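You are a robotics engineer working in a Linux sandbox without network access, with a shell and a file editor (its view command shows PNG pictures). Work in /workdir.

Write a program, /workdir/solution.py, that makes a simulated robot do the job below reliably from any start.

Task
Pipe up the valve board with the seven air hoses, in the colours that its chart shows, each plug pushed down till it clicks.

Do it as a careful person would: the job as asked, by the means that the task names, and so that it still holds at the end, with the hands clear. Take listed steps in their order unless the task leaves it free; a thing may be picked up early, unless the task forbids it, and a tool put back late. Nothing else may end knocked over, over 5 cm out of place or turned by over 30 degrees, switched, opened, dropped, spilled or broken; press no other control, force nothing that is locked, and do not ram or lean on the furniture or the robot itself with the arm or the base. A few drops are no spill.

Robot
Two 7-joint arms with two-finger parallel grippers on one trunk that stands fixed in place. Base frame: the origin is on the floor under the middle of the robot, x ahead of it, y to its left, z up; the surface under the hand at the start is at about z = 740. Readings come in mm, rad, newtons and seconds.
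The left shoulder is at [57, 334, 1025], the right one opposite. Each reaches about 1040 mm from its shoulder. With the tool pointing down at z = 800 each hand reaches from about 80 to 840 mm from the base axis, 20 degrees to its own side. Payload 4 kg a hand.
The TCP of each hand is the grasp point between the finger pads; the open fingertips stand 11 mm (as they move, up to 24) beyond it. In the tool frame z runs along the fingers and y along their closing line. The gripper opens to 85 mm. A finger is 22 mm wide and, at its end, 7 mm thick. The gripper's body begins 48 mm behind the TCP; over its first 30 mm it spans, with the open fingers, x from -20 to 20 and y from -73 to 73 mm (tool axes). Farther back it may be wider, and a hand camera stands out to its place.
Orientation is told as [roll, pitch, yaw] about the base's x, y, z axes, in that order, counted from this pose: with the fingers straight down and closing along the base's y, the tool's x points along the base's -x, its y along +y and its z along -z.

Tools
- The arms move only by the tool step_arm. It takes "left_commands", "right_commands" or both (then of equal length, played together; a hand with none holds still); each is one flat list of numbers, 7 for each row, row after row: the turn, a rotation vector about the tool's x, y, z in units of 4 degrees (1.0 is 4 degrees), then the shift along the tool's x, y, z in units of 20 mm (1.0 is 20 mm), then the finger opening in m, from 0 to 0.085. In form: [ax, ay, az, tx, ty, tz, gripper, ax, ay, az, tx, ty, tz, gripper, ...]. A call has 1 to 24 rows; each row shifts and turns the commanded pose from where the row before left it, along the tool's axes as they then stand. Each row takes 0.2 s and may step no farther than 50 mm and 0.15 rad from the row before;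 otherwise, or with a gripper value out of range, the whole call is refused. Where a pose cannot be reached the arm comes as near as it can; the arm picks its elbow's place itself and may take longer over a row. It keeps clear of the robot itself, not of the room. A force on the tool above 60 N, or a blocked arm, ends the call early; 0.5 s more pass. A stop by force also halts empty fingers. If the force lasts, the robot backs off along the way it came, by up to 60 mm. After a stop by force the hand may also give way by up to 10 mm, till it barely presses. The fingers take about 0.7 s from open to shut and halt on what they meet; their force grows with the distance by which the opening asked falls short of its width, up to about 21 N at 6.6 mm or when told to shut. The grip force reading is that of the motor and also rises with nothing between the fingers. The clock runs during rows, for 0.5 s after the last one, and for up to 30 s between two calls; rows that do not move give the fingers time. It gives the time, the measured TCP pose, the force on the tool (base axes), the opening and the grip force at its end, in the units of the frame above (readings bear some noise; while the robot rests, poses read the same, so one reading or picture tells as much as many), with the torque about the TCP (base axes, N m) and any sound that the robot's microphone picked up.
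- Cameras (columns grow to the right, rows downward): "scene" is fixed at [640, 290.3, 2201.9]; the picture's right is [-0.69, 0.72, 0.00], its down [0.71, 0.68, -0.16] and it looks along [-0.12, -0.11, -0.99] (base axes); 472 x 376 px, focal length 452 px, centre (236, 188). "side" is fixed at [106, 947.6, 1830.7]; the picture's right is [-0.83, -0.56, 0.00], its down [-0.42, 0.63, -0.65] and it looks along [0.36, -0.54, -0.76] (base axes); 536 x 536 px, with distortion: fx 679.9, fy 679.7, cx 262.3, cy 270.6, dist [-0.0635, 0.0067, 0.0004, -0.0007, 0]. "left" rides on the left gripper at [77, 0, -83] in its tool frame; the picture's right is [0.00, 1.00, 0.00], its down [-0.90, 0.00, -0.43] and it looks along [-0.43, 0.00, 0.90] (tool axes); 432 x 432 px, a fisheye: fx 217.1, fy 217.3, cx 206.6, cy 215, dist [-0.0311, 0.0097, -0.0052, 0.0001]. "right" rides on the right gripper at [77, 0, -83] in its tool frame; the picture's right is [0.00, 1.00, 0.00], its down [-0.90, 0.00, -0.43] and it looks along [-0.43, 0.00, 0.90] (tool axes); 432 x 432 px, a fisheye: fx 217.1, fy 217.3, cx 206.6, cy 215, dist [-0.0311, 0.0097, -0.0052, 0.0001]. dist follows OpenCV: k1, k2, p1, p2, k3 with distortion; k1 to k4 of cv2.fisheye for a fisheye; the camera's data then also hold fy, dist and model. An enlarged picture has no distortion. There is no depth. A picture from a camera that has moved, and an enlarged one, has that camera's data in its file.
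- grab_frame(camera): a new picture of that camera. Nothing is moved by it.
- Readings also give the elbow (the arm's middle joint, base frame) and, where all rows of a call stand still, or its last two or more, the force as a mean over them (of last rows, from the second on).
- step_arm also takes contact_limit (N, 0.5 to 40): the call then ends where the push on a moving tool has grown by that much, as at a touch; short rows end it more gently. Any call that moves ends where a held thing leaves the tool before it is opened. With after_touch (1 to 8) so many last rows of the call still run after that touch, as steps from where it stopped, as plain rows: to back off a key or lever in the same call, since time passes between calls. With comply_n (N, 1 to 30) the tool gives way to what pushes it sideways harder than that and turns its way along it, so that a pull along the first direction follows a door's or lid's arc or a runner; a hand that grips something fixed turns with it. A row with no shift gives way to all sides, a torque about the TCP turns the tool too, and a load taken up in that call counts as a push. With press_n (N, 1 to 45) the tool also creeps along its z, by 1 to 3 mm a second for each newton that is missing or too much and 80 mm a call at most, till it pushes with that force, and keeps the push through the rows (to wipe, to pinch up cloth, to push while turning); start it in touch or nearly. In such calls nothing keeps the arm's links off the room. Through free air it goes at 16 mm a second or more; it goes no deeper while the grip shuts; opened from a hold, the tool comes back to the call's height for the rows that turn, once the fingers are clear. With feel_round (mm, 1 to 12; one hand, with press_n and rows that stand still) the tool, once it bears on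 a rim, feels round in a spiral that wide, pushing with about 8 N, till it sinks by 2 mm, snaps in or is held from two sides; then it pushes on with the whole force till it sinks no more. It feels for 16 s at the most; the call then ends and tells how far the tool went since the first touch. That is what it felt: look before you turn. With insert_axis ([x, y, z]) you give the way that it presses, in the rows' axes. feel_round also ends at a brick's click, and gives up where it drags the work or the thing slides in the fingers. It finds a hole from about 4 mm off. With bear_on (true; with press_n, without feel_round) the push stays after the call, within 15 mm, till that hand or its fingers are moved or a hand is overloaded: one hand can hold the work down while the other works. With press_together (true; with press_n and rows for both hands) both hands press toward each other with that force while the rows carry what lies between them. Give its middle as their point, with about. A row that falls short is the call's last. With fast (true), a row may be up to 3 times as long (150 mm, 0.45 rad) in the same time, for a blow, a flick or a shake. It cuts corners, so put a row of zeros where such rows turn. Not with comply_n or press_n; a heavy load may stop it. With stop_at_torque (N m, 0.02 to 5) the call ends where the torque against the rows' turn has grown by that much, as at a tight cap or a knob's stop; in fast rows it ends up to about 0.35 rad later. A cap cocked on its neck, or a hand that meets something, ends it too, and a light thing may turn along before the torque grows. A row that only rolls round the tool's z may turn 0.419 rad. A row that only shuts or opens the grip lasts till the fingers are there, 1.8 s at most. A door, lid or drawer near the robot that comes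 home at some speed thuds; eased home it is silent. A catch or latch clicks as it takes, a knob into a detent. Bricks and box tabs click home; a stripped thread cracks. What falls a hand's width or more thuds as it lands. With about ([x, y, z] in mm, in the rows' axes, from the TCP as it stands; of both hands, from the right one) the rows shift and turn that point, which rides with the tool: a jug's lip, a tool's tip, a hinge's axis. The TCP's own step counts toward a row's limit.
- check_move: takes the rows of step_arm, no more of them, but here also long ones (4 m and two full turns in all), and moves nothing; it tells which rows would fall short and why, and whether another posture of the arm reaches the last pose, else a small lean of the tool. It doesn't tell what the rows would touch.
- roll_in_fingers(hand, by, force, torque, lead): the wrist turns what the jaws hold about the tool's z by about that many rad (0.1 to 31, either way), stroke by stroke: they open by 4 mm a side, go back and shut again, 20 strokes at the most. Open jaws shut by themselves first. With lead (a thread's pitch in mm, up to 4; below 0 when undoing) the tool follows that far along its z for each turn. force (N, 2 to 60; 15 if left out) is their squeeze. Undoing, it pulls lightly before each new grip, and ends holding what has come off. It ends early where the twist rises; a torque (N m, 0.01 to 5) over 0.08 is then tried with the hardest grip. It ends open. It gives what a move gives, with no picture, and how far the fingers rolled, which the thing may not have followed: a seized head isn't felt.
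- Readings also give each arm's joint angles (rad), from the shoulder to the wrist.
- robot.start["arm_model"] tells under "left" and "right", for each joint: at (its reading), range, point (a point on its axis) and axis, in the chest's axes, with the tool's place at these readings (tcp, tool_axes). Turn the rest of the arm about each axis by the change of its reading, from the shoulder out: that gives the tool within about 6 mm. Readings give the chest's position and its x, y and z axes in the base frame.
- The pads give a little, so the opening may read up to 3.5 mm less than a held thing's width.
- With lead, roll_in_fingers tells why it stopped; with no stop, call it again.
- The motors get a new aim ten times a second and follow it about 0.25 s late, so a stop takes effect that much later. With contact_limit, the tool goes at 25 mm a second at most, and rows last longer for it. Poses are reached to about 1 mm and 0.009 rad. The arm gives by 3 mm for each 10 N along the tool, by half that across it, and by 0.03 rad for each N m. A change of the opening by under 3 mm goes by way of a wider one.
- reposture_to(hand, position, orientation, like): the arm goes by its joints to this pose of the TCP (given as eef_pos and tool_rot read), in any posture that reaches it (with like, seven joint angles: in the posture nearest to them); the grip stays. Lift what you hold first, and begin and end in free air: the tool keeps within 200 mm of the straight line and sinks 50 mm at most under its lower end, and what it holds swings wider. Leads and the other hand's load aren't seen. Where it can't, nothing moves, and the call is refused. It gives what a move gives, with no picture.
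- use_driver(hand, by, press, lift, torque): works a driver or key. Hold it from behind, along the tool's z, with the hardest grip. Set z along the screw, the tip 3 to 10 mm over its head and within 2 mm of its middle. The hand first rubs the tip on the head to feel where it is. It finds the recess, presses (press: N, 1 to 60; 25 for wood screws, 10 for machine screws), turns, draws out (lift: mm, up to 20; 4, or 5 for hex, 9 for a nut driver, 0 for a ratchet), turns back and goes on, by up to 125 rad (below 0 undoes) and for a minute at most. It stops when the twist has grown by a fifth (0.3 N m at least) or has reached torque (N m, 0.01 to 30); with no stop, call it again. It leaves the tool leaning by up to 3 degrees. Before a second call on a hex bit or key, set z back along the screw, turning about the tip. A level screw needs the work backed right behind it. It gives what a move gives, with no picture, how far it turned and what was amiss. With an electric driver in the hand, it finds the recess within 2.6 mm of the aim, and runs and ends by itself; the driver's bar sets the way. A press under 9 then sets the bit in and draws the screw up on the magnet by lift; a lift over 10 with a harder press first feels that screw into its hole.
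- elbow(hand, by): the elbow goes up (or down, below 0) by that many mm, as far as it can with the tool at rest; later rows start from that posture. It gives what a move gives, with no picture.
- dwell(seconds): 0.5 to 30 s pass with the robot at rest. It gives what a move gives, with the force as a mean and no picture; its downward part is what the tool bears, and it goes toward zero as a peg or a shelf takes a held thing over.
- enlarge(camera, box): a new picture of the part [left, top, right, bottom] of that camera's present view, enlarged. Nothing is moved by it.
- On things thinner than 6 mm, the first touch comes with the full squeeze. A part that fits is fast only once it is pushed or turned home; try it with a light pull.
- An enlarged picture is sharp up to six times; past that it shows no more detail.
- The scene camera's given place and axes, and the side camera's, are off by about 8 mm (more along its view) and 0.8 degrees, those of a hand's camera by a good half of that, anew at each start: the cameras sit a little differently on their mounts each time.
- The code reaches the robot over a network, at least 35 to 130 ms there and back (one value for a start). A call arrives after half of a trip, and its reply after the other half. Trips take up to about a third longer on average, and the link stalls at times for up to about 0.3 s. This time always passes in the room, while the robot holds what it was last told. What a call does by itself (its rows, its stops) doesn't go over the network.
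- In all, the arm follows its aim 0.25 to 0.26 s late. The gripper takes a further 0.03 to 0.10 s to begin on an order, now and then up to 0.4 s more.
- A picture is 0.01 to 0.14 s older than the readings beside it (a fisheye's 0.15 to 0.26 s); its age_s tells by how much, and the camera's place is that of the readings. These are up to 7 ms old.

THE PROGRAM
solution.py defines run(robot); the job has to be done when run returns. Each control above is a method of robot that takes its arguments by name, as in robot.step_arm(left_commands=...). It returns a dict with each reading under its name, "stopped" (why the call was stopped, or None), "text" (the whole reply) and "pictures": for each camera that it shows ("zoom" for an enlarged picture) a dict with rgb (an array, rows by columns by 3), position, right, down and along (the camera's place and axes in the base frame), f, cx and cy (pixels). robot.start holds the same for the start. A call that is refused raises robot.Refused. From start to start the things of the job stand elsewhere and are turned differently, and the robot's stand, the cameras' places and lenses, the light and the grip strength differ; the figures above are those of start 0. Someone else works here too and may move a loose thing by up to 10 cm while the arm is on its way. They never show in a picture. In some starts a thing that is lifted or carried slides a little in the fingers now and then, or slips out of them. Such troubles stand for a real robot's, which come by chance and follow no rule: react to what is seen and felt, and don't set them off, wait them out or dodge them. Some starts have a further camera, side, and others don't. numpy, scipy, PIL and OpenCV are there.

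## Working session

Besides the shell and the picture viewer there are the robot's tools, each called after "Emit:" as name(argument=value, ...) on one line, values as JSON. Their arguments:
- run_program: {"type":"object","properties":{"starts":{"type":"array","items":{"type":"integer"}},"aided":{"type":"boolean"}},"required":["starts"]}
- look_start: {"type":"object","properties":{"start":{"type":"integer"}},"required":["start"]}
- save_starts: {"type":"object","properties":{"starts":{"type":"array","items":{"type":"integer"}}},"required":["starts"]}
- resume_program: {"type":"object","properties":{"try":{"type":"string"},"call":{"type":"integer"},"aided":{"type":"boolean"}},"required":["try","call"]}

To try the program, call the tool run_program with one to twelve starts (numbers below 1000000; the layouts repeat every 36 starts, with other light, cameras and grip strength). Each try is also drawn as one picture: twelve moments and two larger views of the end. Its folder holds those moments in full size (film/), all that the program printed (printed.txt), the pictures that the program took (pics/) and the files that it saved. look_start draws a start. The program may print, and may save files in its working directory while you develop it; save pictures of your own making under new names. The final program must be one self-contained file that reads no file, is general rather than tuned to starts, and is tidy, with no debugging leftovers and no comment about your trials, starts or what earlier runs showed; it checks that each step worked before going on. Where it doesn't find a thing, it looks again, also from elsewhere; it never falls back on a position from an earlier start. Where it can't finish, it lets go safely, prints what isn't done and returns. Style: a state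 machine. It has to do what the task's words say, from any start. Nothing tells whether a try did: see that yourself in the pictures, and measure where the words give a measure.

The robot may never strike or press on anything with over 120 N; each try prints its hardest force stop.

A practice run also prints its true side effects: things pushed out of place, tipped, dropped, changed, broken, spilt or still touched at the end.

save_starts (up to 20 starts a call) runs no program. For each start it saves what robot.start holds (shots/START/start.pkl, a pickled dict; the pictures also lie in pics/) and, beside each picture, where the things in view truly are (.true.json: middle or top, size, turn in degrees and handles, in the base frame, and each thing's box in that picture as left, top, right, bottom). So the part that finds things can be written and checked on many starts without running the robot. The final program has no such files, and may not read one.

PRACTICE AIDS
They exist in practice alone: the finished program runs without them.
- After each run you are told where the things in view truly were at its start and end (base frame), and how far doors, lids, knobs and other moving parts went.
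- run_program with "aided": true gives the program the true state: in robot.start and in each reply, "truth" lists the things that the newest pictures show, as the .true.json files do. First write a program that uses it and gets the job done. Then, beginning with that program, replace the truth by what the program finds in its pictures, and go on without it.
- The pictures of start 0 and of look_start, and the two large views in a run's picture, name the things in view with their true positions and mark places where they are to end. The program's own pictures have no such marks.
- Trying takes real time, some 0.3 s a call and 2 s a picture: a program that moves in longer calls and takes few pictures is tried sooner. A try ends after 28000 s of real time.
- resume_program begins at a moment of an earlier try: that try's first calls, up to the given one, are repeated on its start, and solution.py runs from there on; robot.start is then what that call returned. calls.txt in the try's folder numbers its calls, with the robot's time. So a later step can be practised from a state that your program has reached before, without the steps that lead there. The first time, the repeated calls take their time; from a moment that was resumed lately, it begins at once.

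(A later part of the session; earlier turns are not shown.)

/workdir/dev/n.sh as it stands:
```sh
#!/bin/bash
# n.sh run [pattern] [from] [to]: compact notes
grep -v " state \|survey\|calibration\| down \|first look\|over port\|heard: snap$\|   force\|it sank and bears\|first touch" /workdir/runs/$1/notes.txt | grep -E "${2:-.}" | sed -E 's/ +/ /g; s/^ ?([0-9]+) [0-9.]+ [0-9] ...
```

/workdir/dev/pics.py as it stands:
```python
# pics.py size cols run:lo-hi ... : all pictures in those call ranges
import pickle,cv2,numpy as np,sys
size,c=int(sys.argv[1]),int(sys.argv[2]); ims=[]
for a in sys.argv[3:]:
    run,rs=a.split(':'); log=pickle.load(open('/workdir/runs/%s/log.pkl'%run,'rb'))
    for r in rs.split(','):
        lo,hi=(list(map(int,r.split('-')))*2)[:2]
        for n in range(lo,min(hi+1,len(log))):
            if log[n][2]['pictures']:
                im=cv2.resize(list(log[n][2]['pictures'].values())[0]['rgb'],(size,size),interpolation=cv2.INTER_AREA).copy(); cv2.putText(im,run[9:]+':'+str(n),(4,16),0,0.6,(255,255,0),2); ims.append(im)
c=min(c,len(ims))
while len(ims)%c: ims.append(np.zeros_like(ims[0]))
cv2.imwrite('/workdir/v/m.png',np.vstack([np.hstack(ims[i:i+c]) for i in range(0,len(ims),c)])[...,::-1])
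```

```bash
cd /workdir; cat src/c_plugs.py src/c_held.py
```

```text
# A plug, along its axis from the front of its coloured body (its nose).
TIP_LENGTH, TIP_R = 12.0, 4.0
BODY_LENGTH, BODY_R = 28.0, 6.5
FERRULE_LENGTH, FERRULE_R = 7.0, 3.75
HOSE_LENGTH = 350.0
LYING_Z = TABLE_Z + BODY_R
COLOURS = ("red", "blue", "white")


class Plug:
    """A plug's colour, its nose and the direction in which its tip points."""

    def __init__(self, colour, nose, axis, score=0.0):
        self.colour = colour
        self.nose = np.asarray(nose, float)
        self.axis = unit(axis)
        self.score = score

    def at(self, station):
        return self.nose + station * self.axis

    @property
    def middle(self):
        return self.at(-BODY_LENGTH / 2)

    def from_tool(self, q):
        """This plug, given in the frame of a tool at a pose, in the base frame."""
        return Plug(self.colour, q[:3] + tool_axes(q[3:]) @ self.nose, tool_axes(q[3:]) @ self.axis, self.score)

    def to_tool(self, q):
        return Plug(self.colour, (self.nose - q[:3]) @ tool_axes(q[3:]), self.axis @ tool_axes(q[3:]), self.score)

    def shifted(self, by):
        return Plug(self.colour, self.nose + by, self.axis, self.score)

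    def dipped(self, dip):
        axis = unit(self.axis * [1, 1, 0]) * np.cos(dip * DEG) - UP * np.sin(dip * DEG)
        return Plug(self.colour, self.middle + axis * BODY_LENGTH / 2, axis)

    def centred(self):
        """In a tool's frame: as the closing fingers leave it."""
        return Plug(self.colour, self.nose * [1, 0, 1], self.axis * [1, 0, 1])

    def grounded(self, board, eye):
        """In the base frame: moved along its line of sight onto the table or the plate, unless it is well above them."""
        ends = np.array([self.at(station) for station in (TIP_LENGTH, 0, -BODY_LENGTH)])
        gap = np.min(ends[:, 2] - np.array([TIP_R, BODY_R, BODY_R]) * np.cos(self.dip * DEG) - board.floor(ends))
        return self.shifted(-gap * (eye - self.nose) / (eye - self.nose)[2]) if gap < 4 else self

    @property
    def slant(self):
        """In a tool's frame: the angle from the fingers' direction toward the camera."""
        return float(np.degrees(np.arctan2(self.axis[0], self.axis[2])))

    @property
    def dip(self):
        """In the base frame: how far the tip points below the level."""
        return float(np.degrees(np.arcsin(-self.axis[2])))


def likeness(rgb, colour, upright=False):
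    """How much each pixel looks like a hose colour: 0 for the table, about 1 for a plug, which is dimmer upright."""
    red, green, blue = np.moveaxis(rgb.astype(np.float32), -1, 0)
    if colour == "red":
        return np.maximum(red - np.maximum(green, blue) - 10, 0) / 130
    if colour == "blue":
        return np.maximum(blue - red - 15, 0) / 120
    least, most = np.minimum(np.minimum(red, green), blue), np.maximum(np.maximum(red, green), blue)
    light = least - np.maximum(most - least - 20, 0)
    if upright:
        table = max(float(np.median(least[:len(least) // 2])), 30.0)
        return np.clip((light / table - 1.1) / 1.1, 0, 1) - np.clip((light / table - 2.9) / 1.2, 0, 0.5)
    return np.maximum(light - 80, 0) / 140


def plug_masks(yaw, cell):
    """Filters about the middle of a plug's body that lies along a yaw: its quarters, and its surroundings."""
    half = int(24 / cell)
    spots = np.dstack(np.mgrid[-half:half + 1, -half:half + 1]) * cell
    along, across = spots @ heading(yaw)[:2], spots @ heading(yaw + 90)[:2]

    def box(a, b, c, d):
        mask = (np.clip(np.minimum(along - a, b - along) / cell + 0.5, 0, 1)
                * np.clip(np.minimum(across - c, d - across) / cell + 0.5, 0, 1))
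        return (mask / mask.sum()).astype(np.float32)

    quarters = [box(a, a + 10, c, c + 3) for a in (-12.5, 2.5) for c in (-5.5, 2.5)]
    flanks = (box(-13, 13, 8, 11) + box(-13, 13, -11, -8)) / 2
    shoulders = sum(box(a, a + 5, c, c + 3) for a in (-21, 16) for c in (-7.5, 4.5)) / 4
    return quarters, 0.6 * flanks + 0.4 * shoulders


def plug_scores(tint, cell, yaws):
    """For a picture of a plane: how much a plug's body shows at each place, and at which of some yaws."""
    scores = []
    for yaw in yaws:
        quarters, round_it = plug_masks(yaw, cell)
        body = np.min([cv2.filter2D(tint, -1, mask) for mask in quarters], axis=0)
        scores.append(body - cv2.filter2D(tint, -1, round_it))
    return np.max(scores, axis=0), np.array(yaws)[np.argmax(scores, axis=0)]


def hanging_sights(view, expected):
    """Lines of sight to what looks most like an upright plug near an expected place."""
    cell = 1.0
    up, right = np.mgrid[-50:50:cell, -100:100:cell]
    grid = expected.middle + up[..., None] * UP + right[..., None] * unit(np.cross(UP, expected.middle - view.position))
    grid = expected.middle + (grid - expected.middle) * [1, 1, 1.5]
    pixels = view.project(grid)
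    tint = view.sample(likeness(view.rgb, expected.colour, True), pixels) * view.shows(pixels)
    sights = []
    for scale in (0.75, 1.0, 1.3):
        score = plug_scores(cv2.resize(tint, None, fx=1, fy=1.5), scale * cell, (-15, 0, 15))[0]
        score = cv2.resize(score, tint.shape[::-1])
        peaks = np.argwhere((score == cv2.dilate(score, np.ones((21, 21), np.uint8))) & (score > 0.05))
        sights += [(score[i, j], unit(grid[i, j] - view.position)) for i, j in peaks]
    chosen = []
    for score, sight in sorted(sights, key=lambda sight: -sight[0]):
        if len(chosen) < 5 and all(angle_between(sight, other) > 2.5 for _, other in chosen):
            chosen.append((score, sight))
    return chosen


def find_hanging(views, expected):
    """The plug that hangs tip down near an expected place, by the crossing of its sights in two views."""
    guesses = []
    for (a, one), (b, other) in itertools.product(*(hanging_sights(view, expected) for view in views)):
        steps = np.linalg.lstsq(np.c_[one, -other], views[1].position - views[0].position, rcond=None)[0]
        ends = views[0].position + steps[0] * one, views[1].position + steps[1] * other
        middle = np.mean(ends, axis=0)
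        off = (middle - expected.middle) / [100, 100, 20]
        guesses.append((a + b - length(ends[0] - ends[1]) / 15 - off @ off, middle))
    guesses.sort(key=lambda guess: -guess[0])
    return best_fit(views, [expected.shifted(middle - expected.middle) for _, middle in guesses[:4]] or [expected])


def find_plugs(view, colour, low, high, hidden, z=LYING_Z):
    """Plugs of a colour that lie about level at a height within a box of the base frame, best first."""
    cell = 1.5
    grid = level_grid(low, high, z, cell)
    pixels = view.project(grid)
    best, best_yaw = plug_scores(view.sample(likeness(view.rgb, colour), pixels) * view.shows(pixels), cell, range(0, 180, 10))
    best[hidden(grid)] = 0
    plugs = []
    while best.max() > (0.42 if colour == "white" else 0.25) and len(plugs) < 8:
        i, j = np.unravel_index(best.argmax(), best.shape)
        middle, axis = grid[i, j], heading(best_yaw[i, j])
        if hose_showing(view, colour, middle, axis) > hose_showing(view, colour, middle, -axis):
            axis = -axis
        plugs.append(Plug(colour, middle + axis * BODY_LENGTH / 2, axis, float(best[i, j])))
        offset = grid - middle
        best[(np.abs(offset @ axis) < 26) & (np.abs(offset @ np.cross(UP, axis)) < 10)] = 0
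    return plugs


def hose_showing(view, colour, middle, way):
    """How clearly a hose leaves a plug's body in a direction."""
    tint = likeness(view.rgb, colour)
    across = unit(np.cross(way, view.position - middle))
    run = np.arange(0, 16, 1.0)[:, None]
    lines = np.array([middle + way * (27 + run) + across * (offset + bend * run)
                      for offset in np.arange(-4, 4.1, 1.0) for bend in (-0.3, -0.15, 0, 0.15, 0.3)])
    centre, left, right = (view.sample(tint, view.project(lines + k * across)) for k in (0, -4.5, 4.5))
    return float((centre - (left + right) / 2).mean(axis=1).max())


def body_outline(plug, eye):
    """Points of the edge of a plug's coloured body as seen from an eye, and for each a point just outside."""
    toward = eye - plug.nose
    station = toward @ plug.axis
    distance = length(toward - station * plug.axis)
    near = unit(toward - station * plug.axis)
    side = np.cross(plug.axis, near)
    points, outward = [], []
    for sign in (-1, 1):
        normal = near * BODY_R / distance + sign * side * np.sqrt(1 - (BODY_R / distance) ** 2)
        for s in np.linspace(2.5, BODY_LENGTH - 2.5, 10):
            points.append(plug.at(-s) + BODY_R * normal)
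            outward.append(normal)
    for end, way, metal in ((0, 1, TIP_R), (-BODY_LENGTH, -1, FERRULE_R)):
        face_shows = way * (station - end) > 0
        for across in (-4.9, -4.4, -2.5, -1.2, 0, 1.2, 2.5, 4.4, 4.9):
            radius = metal if face_shows and abs(across) < metal else BODY_R - 0.6
            depth = np.sqrt(radius ** 2 - across ** 2) * (-1 if face_shows and abs(across) > metal else 1)
            points.append(plug.at(end) + across * side + depth * near)
            outward.append(way * plug.axis)
    return np.array(points), np.array(points) + np.array(outward)


def edge_marks(view, tint, plug, reach):
    """For each outline point: the pixel of the picture's edge near it, the edge's normal and its strength."""
    points, outside = body_outline(plug, view.position)
    pixels = view.project(points)
    normals = unit(view.project(outside) - pixels)
    scale = view.f / length(plug.middle - view.position)
    gap = max(1.0, 0.3 * scale)
    offsets = np.arange(-reach * scale - 1, reach * scale + 1.01, 0.25)
    inner, outer = (view.sample(tint, pixels[:, None] + normals[:, None] * (offsets + k)[:, None]) for k in (-gap, gap))
    drop = np.maximum(inner - outer, 0)
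    peak = (drop * (1 - 0.4 * (offsets / offsets[-1]) ** 2)).argmax(axis=1)
    weight = drop ** 3 * (np.abs(offsets - offsets[peak][:, None]) < 1.5 * gap) + 1e-9
    found = pixels + normals * (weight @ offsets / weight.sum(axis=1))[:, None]
    strength = np.clip(drop.max(axis=1) / 0.3, 0, 1) * view.shows(found)
    return found, normals / scale, strength


def fit_plug(views, plug, spread=(20, 20, 20), lean=0.3):
    """Fits a plug to the edges in some views; its score is the least share of its outline that a view confirms."""
    tints = [cv2.GaussianBlur(likeness(view.rgb, plug.colour, plug.dip > 55), (0, 0), 0.8) for view in views]
    level = unit(np.cross(UP + [1e-3, 0, 0], plug.axis))
    swings = np.array([level, np.cross(plug.axis, level)])

    def moved(x):
        axis = unit(plug.axis + x[3:] @ swings)
        return Plug(plug.colour, plug.middle + x[:3] + axis * BODY_LENGTH / 2, axis)

    def misses(x, marks):
        return [((view.project(body_outline(moved(x), view.position)[0]) - found) * normals).sum(axis=1)
                for view, (found, normals, _) in zip(views, marks)]

    def errors(x, marks):
        weighted = [miss * strength / 0.15 for miss, (_, _, strength) in zip(misses(x, marks), marks)]
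        return np.concatenate(weighted + [x / np.r_[spread, 0.5, lean]])

    x = np.zeros(5)
    for reach in (4.0, 2.5, 1.2, 0.7):
        marks = [edge_marks(view, tint, moved(x), reach) for view, tint in zip(views, tints)]
        x = least_squares(errors, x, args=(marks,), loss="soft_l1", x_scale=[1, 1, 1, 0.05, 0.05], max_nfev=8).x
    fitted = moved(x)
    fitted.score = min(float(np.mean((np.abs(miss) < 0.5) * strength))
                       for miss, (_, _, strength) in zip(misses(x, marks), marks))
    return fitted


def best_fit(views, guesses, **limits):
    return max((fit_plug(views, guess, **limits) for guess in guesses), key=lambda plug: plug.score)


# A held plug's edges as its hand's camera sees them. Rims: station, radius, weight, and whether the side toward the
# hose is the lighter one (1) or may be either (0). Sides: two stations and a radius.
RIMS = ((11.6, 2.9, 0.6, 0), (-0.6, 6.6, 1.5, 0), (-26.7, 6.0, 0.7, 1), (-28.3, 5.9, 0.7, 0), (-28.1, 3.7, 0.7, 0),
        (-34.7, 3.35, 1.5, 1))
SIDES = ((4, 10, 3.5), (-6, -2, 6.25), (-26, -15, 6.0), (-34, -30, 3.55))


def held_edges():
    """Points along the edges and their normals, each as station, way toward the camera and way along the closing line."""
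    angles, zero = np.linspace(-1.1, 1.1, 9), np.zeros(9)
    edges = [(np.c_[zero + s, r * np.cos(angles), r * np.sin(angles)], np.c_[zero + 1, zero, zero]) for s, r, _, _ in RIMS]
    edges += [(np.c_[np.linspace(a, b, 9), zero + r * r / 130, zero + sign * r], np.c_[zero, zero, zero + sign])
              for a, b, r in SIDES for sign in (-1, 1)]
    return np.array(edges).swapaxes(0, 1).reshape(2, -1, 3)


def held_scores(view, noses, axes, gap):
    """How well each of many places of a plug between the fingers explains the edges in a view in the tool frame."""
    points, normals = held_edges()
    scale = view.f / length(noses.mean(axis=0) - view.position)
    image = cv2.GaussianBlur(np.log(view.rgb.astype(np.float32) + 20), (0, 0), 0.6 * gap * scale)
    frames = np.stack([axes, axes[:, ::-1] * [1, 0, -1], np.tile([0, 1, 0], (len(axes), 1))], axis=1)
    rear, front = (view.sample(image, view.project(noses[:, None] + (points + k * normals) @ frames)) for k in (-gap, gap))
    steps = (rear - front).reshape(len(noses), -1, 9, 3).mean(axis=2)
    weights, signed = np.r_[np.array(RIMS)[:, 2:], [(0.35, 0)] * 2 * len(SIDES)].T
    sizes = np.linalg.norm(steps, axis=2) * (steps.sum(axis=2) * signed >= 0)
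    return sizes / (sizes + 0.12) @ weights / weights.sum()


def fit_held(view, guess, doubt, sideways):
    """Where a plug is between the fingers; doubt(noses, axes) weighs against places that are unlikely."""
    view, chance = view.in_tool_frame(), np.random.default_rng(0)
    sight = unit((guess.middle - view.position) * [1, 0, 1])
    ways = np.array([sight[::-1] * [1, 0, -1], sight, [0, 1, 0]])

    def places(x):
        slants = (guess.slant + x[:, 3]) * DEG
        axes = np.c_[np.sin(slants), np.zeros(len(x)), np.cos(slants)]
        return guess.middle + x[:, :3] @ ways + axes * BODY_LENGTH / 2, axes

    x = np.array(list(itertools.product(0.35 * np.arange(-30, 31), range(-12, 13, 3), sideways, range(-30, 31, 2))), float)
    x = x[np.argsort(doubt(*places(x)))[:12000]]
    for gap, kept in ((0.35, 60), (0.25, 20), (0.2, 5), (0.2, 1)):
        scores = held_scores(view, *places(x), gap)
        order = np.argsort(doubt(*places(x)) - scores)[:kept]
        best = x[order]
        scatter = chance.normal(size=(kept, 2400 // kept, 4)) * np.array([0.6, 4, 0.6, 3]) * gap
        x = np.vstack([best, (best[:, None] + scatter).reshape(-1, 4)])
    (nose,), (axis,) = places(best)
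    return Plug(guess.colour, nose, axis, float(scores[order[0]]))


def surprise(off, usual):
    return 0.02 * np.log1p((off / usual) ** 2)


def fit_taken(view, standing, q):
    """The plug in the fingers that have just shut on it, its tip being still where it stood."""
    guess, up = standing.to_tool(q).centred(), tool_axes(q[3:])[2]

    def doubt(noses, axes):
        tips = noses + TIP_LENGTH * axes - guess.at(TIP_LENGTH)
        return (1.5 * surprise(tips @ up, 1.0) + 0.5 * surprise(np.linalg.norm(tips, axis=1), 5)
                + surprise(np.linalg.norm(axes - guess.axis, axis=1), 8 * DEG))

    return fit_held(view, guess, doubt, (-0.8, -0.4, 0, 0.4, 0.8))


def fit_carried(view, held):
    """The plug in the fingers, where it may have slid along itself or turned since it was last seen."""
    def doubt(noses, axes):
        shifts = noses - axes * BODY_LENGTH / 2 - held.middle
        along = shifts @ held.axis
        return (surprise(along, 1.5) + surprise(np.linalg.norm(shifts - along[:, None] * held.axis, axis=1), 0.7)
                + surprise(np.linalg.norm(axes - held.axis, axis=1), 4 * DEG))

    return fit_held(view, held, doubt, (0,))
```

```bash
cd /workdir; python3 dev/pics.py 330 4 029_start7:38-42 029_start7:90-94 029_start7:118-120 029_start7:149-151; ls runs/029_start7/film | head -20
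```

```text
00_0s.png
01_30s.png
02_56s.png
03_92s.png
04_118s.png
05_155s.png
06_196s.png
07_246s.png
08_311s.png
09_415s.png
10_520s.png
11_637s.png
```

View /workdir/v/m.png

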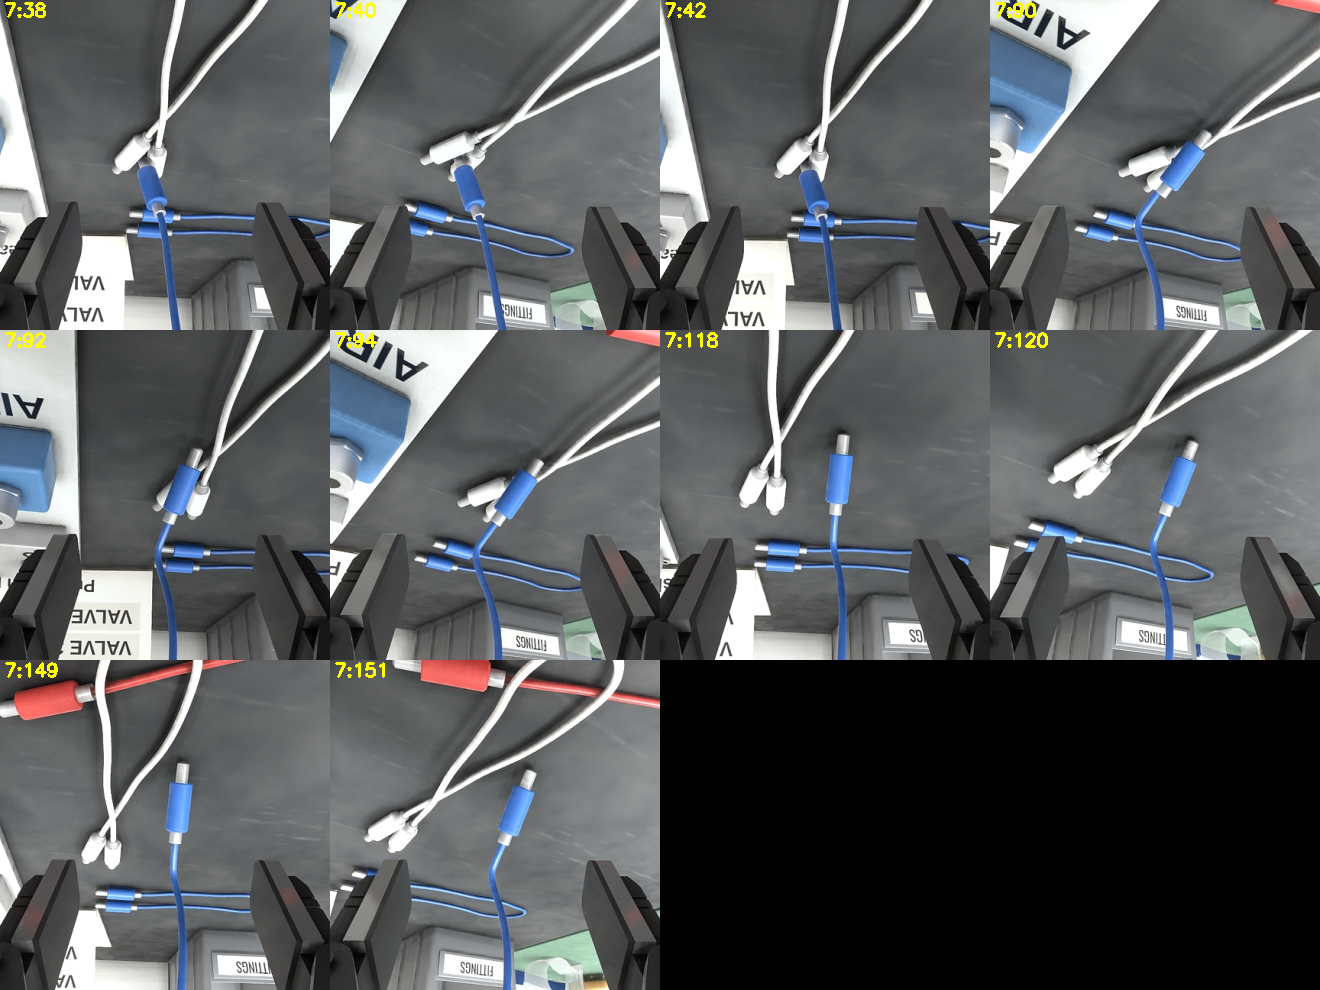

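View /workdir/runs/029_start7/film.png

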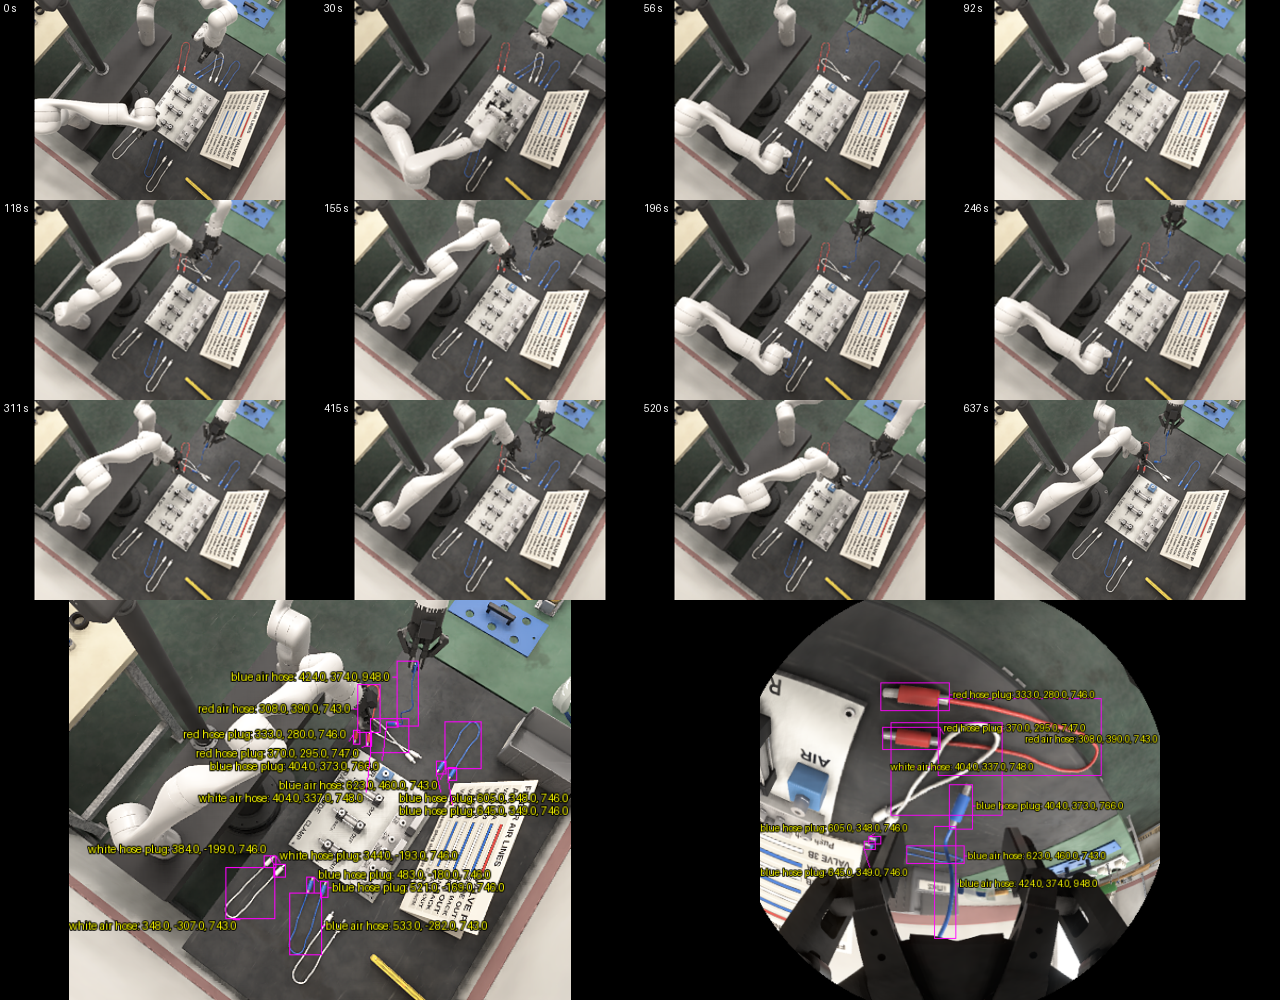

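```bash
cd /workdir; echo 18; W=120 dev/n.sh 029_start18 "." 110 300 | grep -v "elbow\|expected\| line"; echo 1;  W=120 dev/n.sh 029_start1 "." 110 230 | grep -v "expected\| line"
```

```text
18
113 hang right [ 510.4 -168.2 1153.9 0. 55. -91.6] 5.0
123 taker sees <white [ 560.4 -186.7 755.6] az72 dip80 s0.42> | T-e [ 5.2 -0.4 -3.9] tilt 18/10
125 taker sees <white [ 562. -186.4 754.4] az89 dip80 s0.34> | T-e [ 3. -0.6 -2.8] tilt 18/10
129 taker sees <white [ 568.4 -187.5 752.3] az52 dip77 s0.42> | T-e [-1.9 0.5 -0.5] tilt 18/13
131 taker sees <white [ 567.4 -187.7 752.6] az82 dip80 s0.35> | T-e [-2.1 0.7 -0.9] tilt 18/10
135 taker sees <white [ 568.8 -187.4 751.3] az50 dip75 s0.67> | T-e [-0.9 -0.4 0.6] tilt 17/15
141 in hand left taken <white [ 8.7 -0.3 32.8] az0 dip-54 sl36 s0.65> | T-e [ 1.4 0.3 -1.5] tilt 18/11
142 hang left [ 557. -195.5 1070. 0. -36.1 -20. ] -315.0
154 taker sees <white [ 557.3 -248.8 745.9] az74 dip86 s0.22> | T-e [ -9.1 -13.5 6.7] tilt 10/4
156 taker sees <white [ 552.2 -260.3 741.2] az-106 dip68 s0.37> | T-e [ 0.7 -11.8 12.2] tilt 6/22
160 taker sees <white [ 555.7 -239.1 728.9] az-112 dip77 s0.32> | T-e [-17.6 -24.3 22.9] tilt 13/13
162 taker sees <white [ 545.8 -252.2 735.5] az-122 dip71 s0.46> | T-e [ 1.2 -17. 17.6] tilt 9/19
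166 taker sees <white [ 547.4 -261.4 749.7] az-120 dip73 s0.28> | T-e [-1.1 -3.4 2.3] tilt 12/17
168 taker sees <white [ 546.9 -262. 749.2] az-123 dip71 s0.57> | T-e [ 0.1 -4.2 3.9] tilt 12/19
168 TROUBLE the plug does not stand well for taking
169 hang left [ 478.8 -189.7 1070. 0. -36.1 5. ] -290.0
180 taker sees <white [ 486.1 -219.7 750. ] az101 dip89 s0.85> | T-e [-0.2 -1. 2.5] tilt 0/1
184 taker sees <white [ 485.1 -228.6 760.1] az77 dip83 s0.51> | T-e [ 0.2 5. -7.5] tilt 7/7
188 taker sees <white [ 485.3 -224.2 752.5] az73 dip82 s0.96> | T-e [0.2 0.8 0.1] tilt 10/8
189 STOP row 2 (right hand): the arm was blocked (upper arm on something outside)
189 TROUBLE row 2 (right hand): the arm was blocked (upper arm on something outside)
190 hang left [ 507.1 -225.5 1070. 0. -36.1 -20. ] -315.0
200 taker sees <white [ 501. -259.9 747. ] az-93 dip78 s0.78> | T-e [-1.1 -8.5 5.7] tilt 4/12
204 taker sees <white [ 492.7 -273.9 765.4] az47 dip78 s0.40> | T-e [ 3. 7.7 -12.7] tilt 9/12
208 taker sees <white [ 495.2 -269.1 752.5] az-4 dip81 s0.97> | T-e [ 0.6 -0. 0.2] tilt 10/9
208 TROUBLE the plug does not stand well for taking
209 hang left [ 607. -165.5 1070. 0. -36.1 -20. ] -315.0
219 taker sees <white [ 601. -200.5 752.7] az-106 dip88 s0.96> | T-e [-0.1 1.2 -0.2] tilt 0/2
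223 taker sees <white [ 649. -213.5 826. ] az-140 dip52 s0.16>
227 taker sees <white [ 594.8 -205.5 750.9] az39 dip85 s0.93> | T-e [-0. -0.9 1.7] tilt 7/5
229 STOP row 3 (right hand): the arm was blocked (upper arm on something outside)
229 TROUBLE row 3 (right hand): the arm was blocked (upper arm on something outside)
230 hang left [ 428.8 -189.8 1070. 0. -36.1 5. ] -290.0
240 taker sees <white [ 435.6 -224.3 752. ] az-99 dip88 s0.97> | T-e [ 0.4 -1. 0.5] tilt 1/2
244 taker sees <white [ 467.6 -174.6 779.2] az-95 dip65 s0.27>
248 taker sees <white [ 434.1 -228.9 751.9] az50 dip79 s0.84> | T-e [ 0.3 -0.4 -0.2] tilt 12/11
252 taker sees <white [ 465.3 -120. 747.8] az-90 dip63 s0.45>
256 taker sees <white [465.5 -46.4 772.3] az81 dip65 s0.22>
258 taker sees <white [ 465.7 -134. 755.5] az-87 dip72 s0.39>
260 TROUBLE no plug is seen to stand under the hose
261 hang left [ 457.1 -225.6 1070. 0. -36.1 -20. ] -315.0
273 taker sees <white [ 443.6 -257.5 747.7] az-89 dip84 s0.66> | T-e [-1.6 -3.7 4.9] tilt 8/6
277 taker sees <white [ 416.3 -301.1 776.9] az-142 dip74 s0.08> | T-e [ 3.3 23.1 -24. ] tilt 2/16
281 taker sees <white [ 422.3 -276. 751.9] az-103 dip88 s0.97> | T-e [ 0.6 -0.3 -0.4] tilt 0/2
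285 taker sees <white [ 411.5 -287.9 769.8] az50 dip74 s0.26> | T-e [ 8.5 12.2 -17.9] tilt 13/16
289 taker sees <white [ 419.7 -277.3 751.6] az25 dip74 s0.91> | T-e [ 0.1 -1.4 0.3] tilt 18/16
289 TROUBLE the plug does not stand well for taking
290 hang left [ 607.1 -225.5 1070. 0. -36.1 -20. ] -315.0
1
116 taker sees <white [ 641.6 -175.3 753.6] az155 dip87 s0.73> | T-e [ 1.9 -1.4 -1. ] tilt 3/3
122 in hand left taken <white [ 5.8 0.3 34.3] az0 dip-63 sl27 s0.72> | T-e [-0.4 -0.6 -0.4] tilt 3/1
123 hang left [ 583.5 -146.9 1071.4 0. -26.9 -20. ] -325.0
123 elbow left [11.5 15.5 16.5 15.5 16.5]
123 elbow right [ 11.5 33.5 53.5 23.8 106.7]
130 elbow right [ 8.9 21.7 22.7 4. 38.1]
135 taker sees <white [ 592.4 -227.5 754.1] az-86 dip75 s0.96> | T-e [ 0.8 0.6 -2.2] tilt 13/15
135 elbow left [ 6.2 10.2 11.2 10.2 11.2]
137 elbow right [ 25.8 35.1 46.1 52.1 222.3]
139 taker sees <white [ 569.5 -243.4 765.5] az17 dip82 s0.35> | T-e [ 1. -0.1 -12.9] tilt 7/8
141 elbow right [ 10.2 14.1 28.9 41.1 138.6]
143 taker sees <white [ 569. -247.1 755.3] az-63 dip83 s0.95> | T-e [ 1.6 1.9 -2.7] tilt 6/7
145 elbow right [ 39.5 48.7 70.4 43.5 175.2]
147 taker sees <white [ 560.2 -248.9 751.8] az-36 dip87 s0.62> | T-e [-0.7 -0.4 0.7] tilt 8/3
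152 in hand right taken <white [ 7.7 0.4 33.9] az0 dip-58 sl32 s0.68> | T-e [ 1.5 -0.6 -1.4] tilt 8/3
153 elbow right [ 10.9 15.5 37.9 435.5 259.8 1198.5]
154 STOP row 2 (right hand): the arm was blocked (upper arm on something outside)
154 TROUBLE row 2 (right hand): the arm was blocked (upper arm on something outside)
154 elbow right [ 414.3 759.9 5326.4 1171.9 8708.7]
155 STOP row 2 (right hand): the arm was blocked (upper arm on something outside)
155 TROUBLE row 2 (right hand): the arm was blocked (upper arm on something outside)
155 elbow right [ 419.3 318.2 2252.1 4. 220.5]
159 in hand left -0.04 <white [ 5.8 0. 34.3] az0 dip-63 sl27 s0.00> | T-e [-0. 0.5 0. ] tilt 3/0
160 in hand right -0.04 <white [ 7.7 0. 33.9] az0 dip-58 sl32 s0.00> | T-e [ 1.7 -0.1 -0.6] tilt 7/0
163 entered 2B [-0.6 0.1 7.8] [ 0.2 1. -1. ] True
164 pushed 2B [0. 0.2 3.5] [-4.3 -2.4 15.1]
166 in hand right -0.07 <white [ 7.7 0. 33.9] az0 dip-58 sl32 s0.00> | T-e [ 1.6 -0.4 -1.3] tilt 6/0
170 entered 2B [-0.4 -0.1 10.6] [ 0.6 -0.6 0.3] True
171 felt 2B [-1. -1.1 5.8]
172 pushed 2B [-1.2 -1.1 4.7] [-0.7 0.1 16.3]
174 in hand right -0.08 <white [ 7.7 0. 33.9] az0 dip-58 sl32 s0.00> | T-e [ 1.4 -0.5 -1. ] tilt 10/1
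178 entered 2B [-1.4 -1.2 9.7] [-0.5 -3. 0.4] True
179 felt 2B [-0.7 -0.3 6.1]
180 pushed 2B [-0.7 -0.4 4. ] [-2.2 -2.1 17.6]
180 TROUBLE the plug did not click into 2B
184 in hand left -0.04 <white [ 5.8 0. 34.3] az0 dip-63 sl27 s0.00> | T-e [-0.6 -0.3 -0.4] tilt 3/0
185 in hand right -0.08 <white [ 7.7 0. 33.9] az0 dip-58 sl32 s0.00> | T-e [ 0.6 -0.1 -1.6] tilt 9/0
188 entered 2B [-0.6 -0.4 7.8] [ 1.3 -0.5 -0.2] True
189 pushed 2B [-0.5 -0. 3.8] [-3.7 -0.5 16.5]
191 in hand right -0.08 <white [ 7.7 0. 33.9] az0 dip-58 sl32 s0.00> | T-e [ 1.9 0.2 -1.3] tilt 7/1
193 entered 2B [-0.2 0. 10.8] [-0.2 -1.5 0.9] True
194 felt 2B [-1.8 -2.4 5.7]
195 pushed 2B [-1.8 -2.4 5.3] [-4.4 -2.4 19.2]
197 in hand right SLID -0.06 <white [ 6.3 0. 34.6] az0 dip-64 sl26 s0.00> | T-e [ 1.9 0. -0.5] tilt 13/8
201 entered 2B [-0.8 -0.2 7.3] [ 0.3 0.1 -1.7] True
202 pushed 2B [-0.8 -0.1 4. ] [-3.7 -2. 15.2]
202 TROUBLE the plug did not click into 2B
206 in hand left -0.05 <white [ 5.8 0. 34.3] az0 dip-63 sl27 s0.00> | T-e [-0.7 0.3 0.4] tilt 2/0
207 in hand right SLID -0.06 <white [ 5.2 0. 34.9] az0 dip-69 sl21 s0.00> | T-e [ 0.5 -0.4 -0.6] tilt 8/5
207 TROUBLE a plug has slid in the fingers
208 hang left [ 509.5 326.2 1081.4 0. -11.9 30. ] -275.0
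218 taker sees <white [552.5 303.7 751.9] az-73 dip87 s0.89> | T-e [ 0.6 -0.3 0.6] tilt 1/3
222 taker sees <white [516.4 262.5 747.4] az-97 dip31 s0.26>
226 taker sees <white [551.6 301.8 754.6] az73 dip82 s0.67> | T-e [ 0.9 1.8 -2. ] tilt 8/8
226 TROUBLE the plug does not stand well for taking
227 hang left [ 509.5 326.2 1081.4 0. -11.9 30. ] -275.0
227 elbow right [ 8.8 12.8 13.8 12.8 30. ]
```

```bash
cd /workdir; python3 dev/pics.py 260 6 029_start18:140-168 029_start18:200-208 029_start1:160-226
```

```text
(no output)
```

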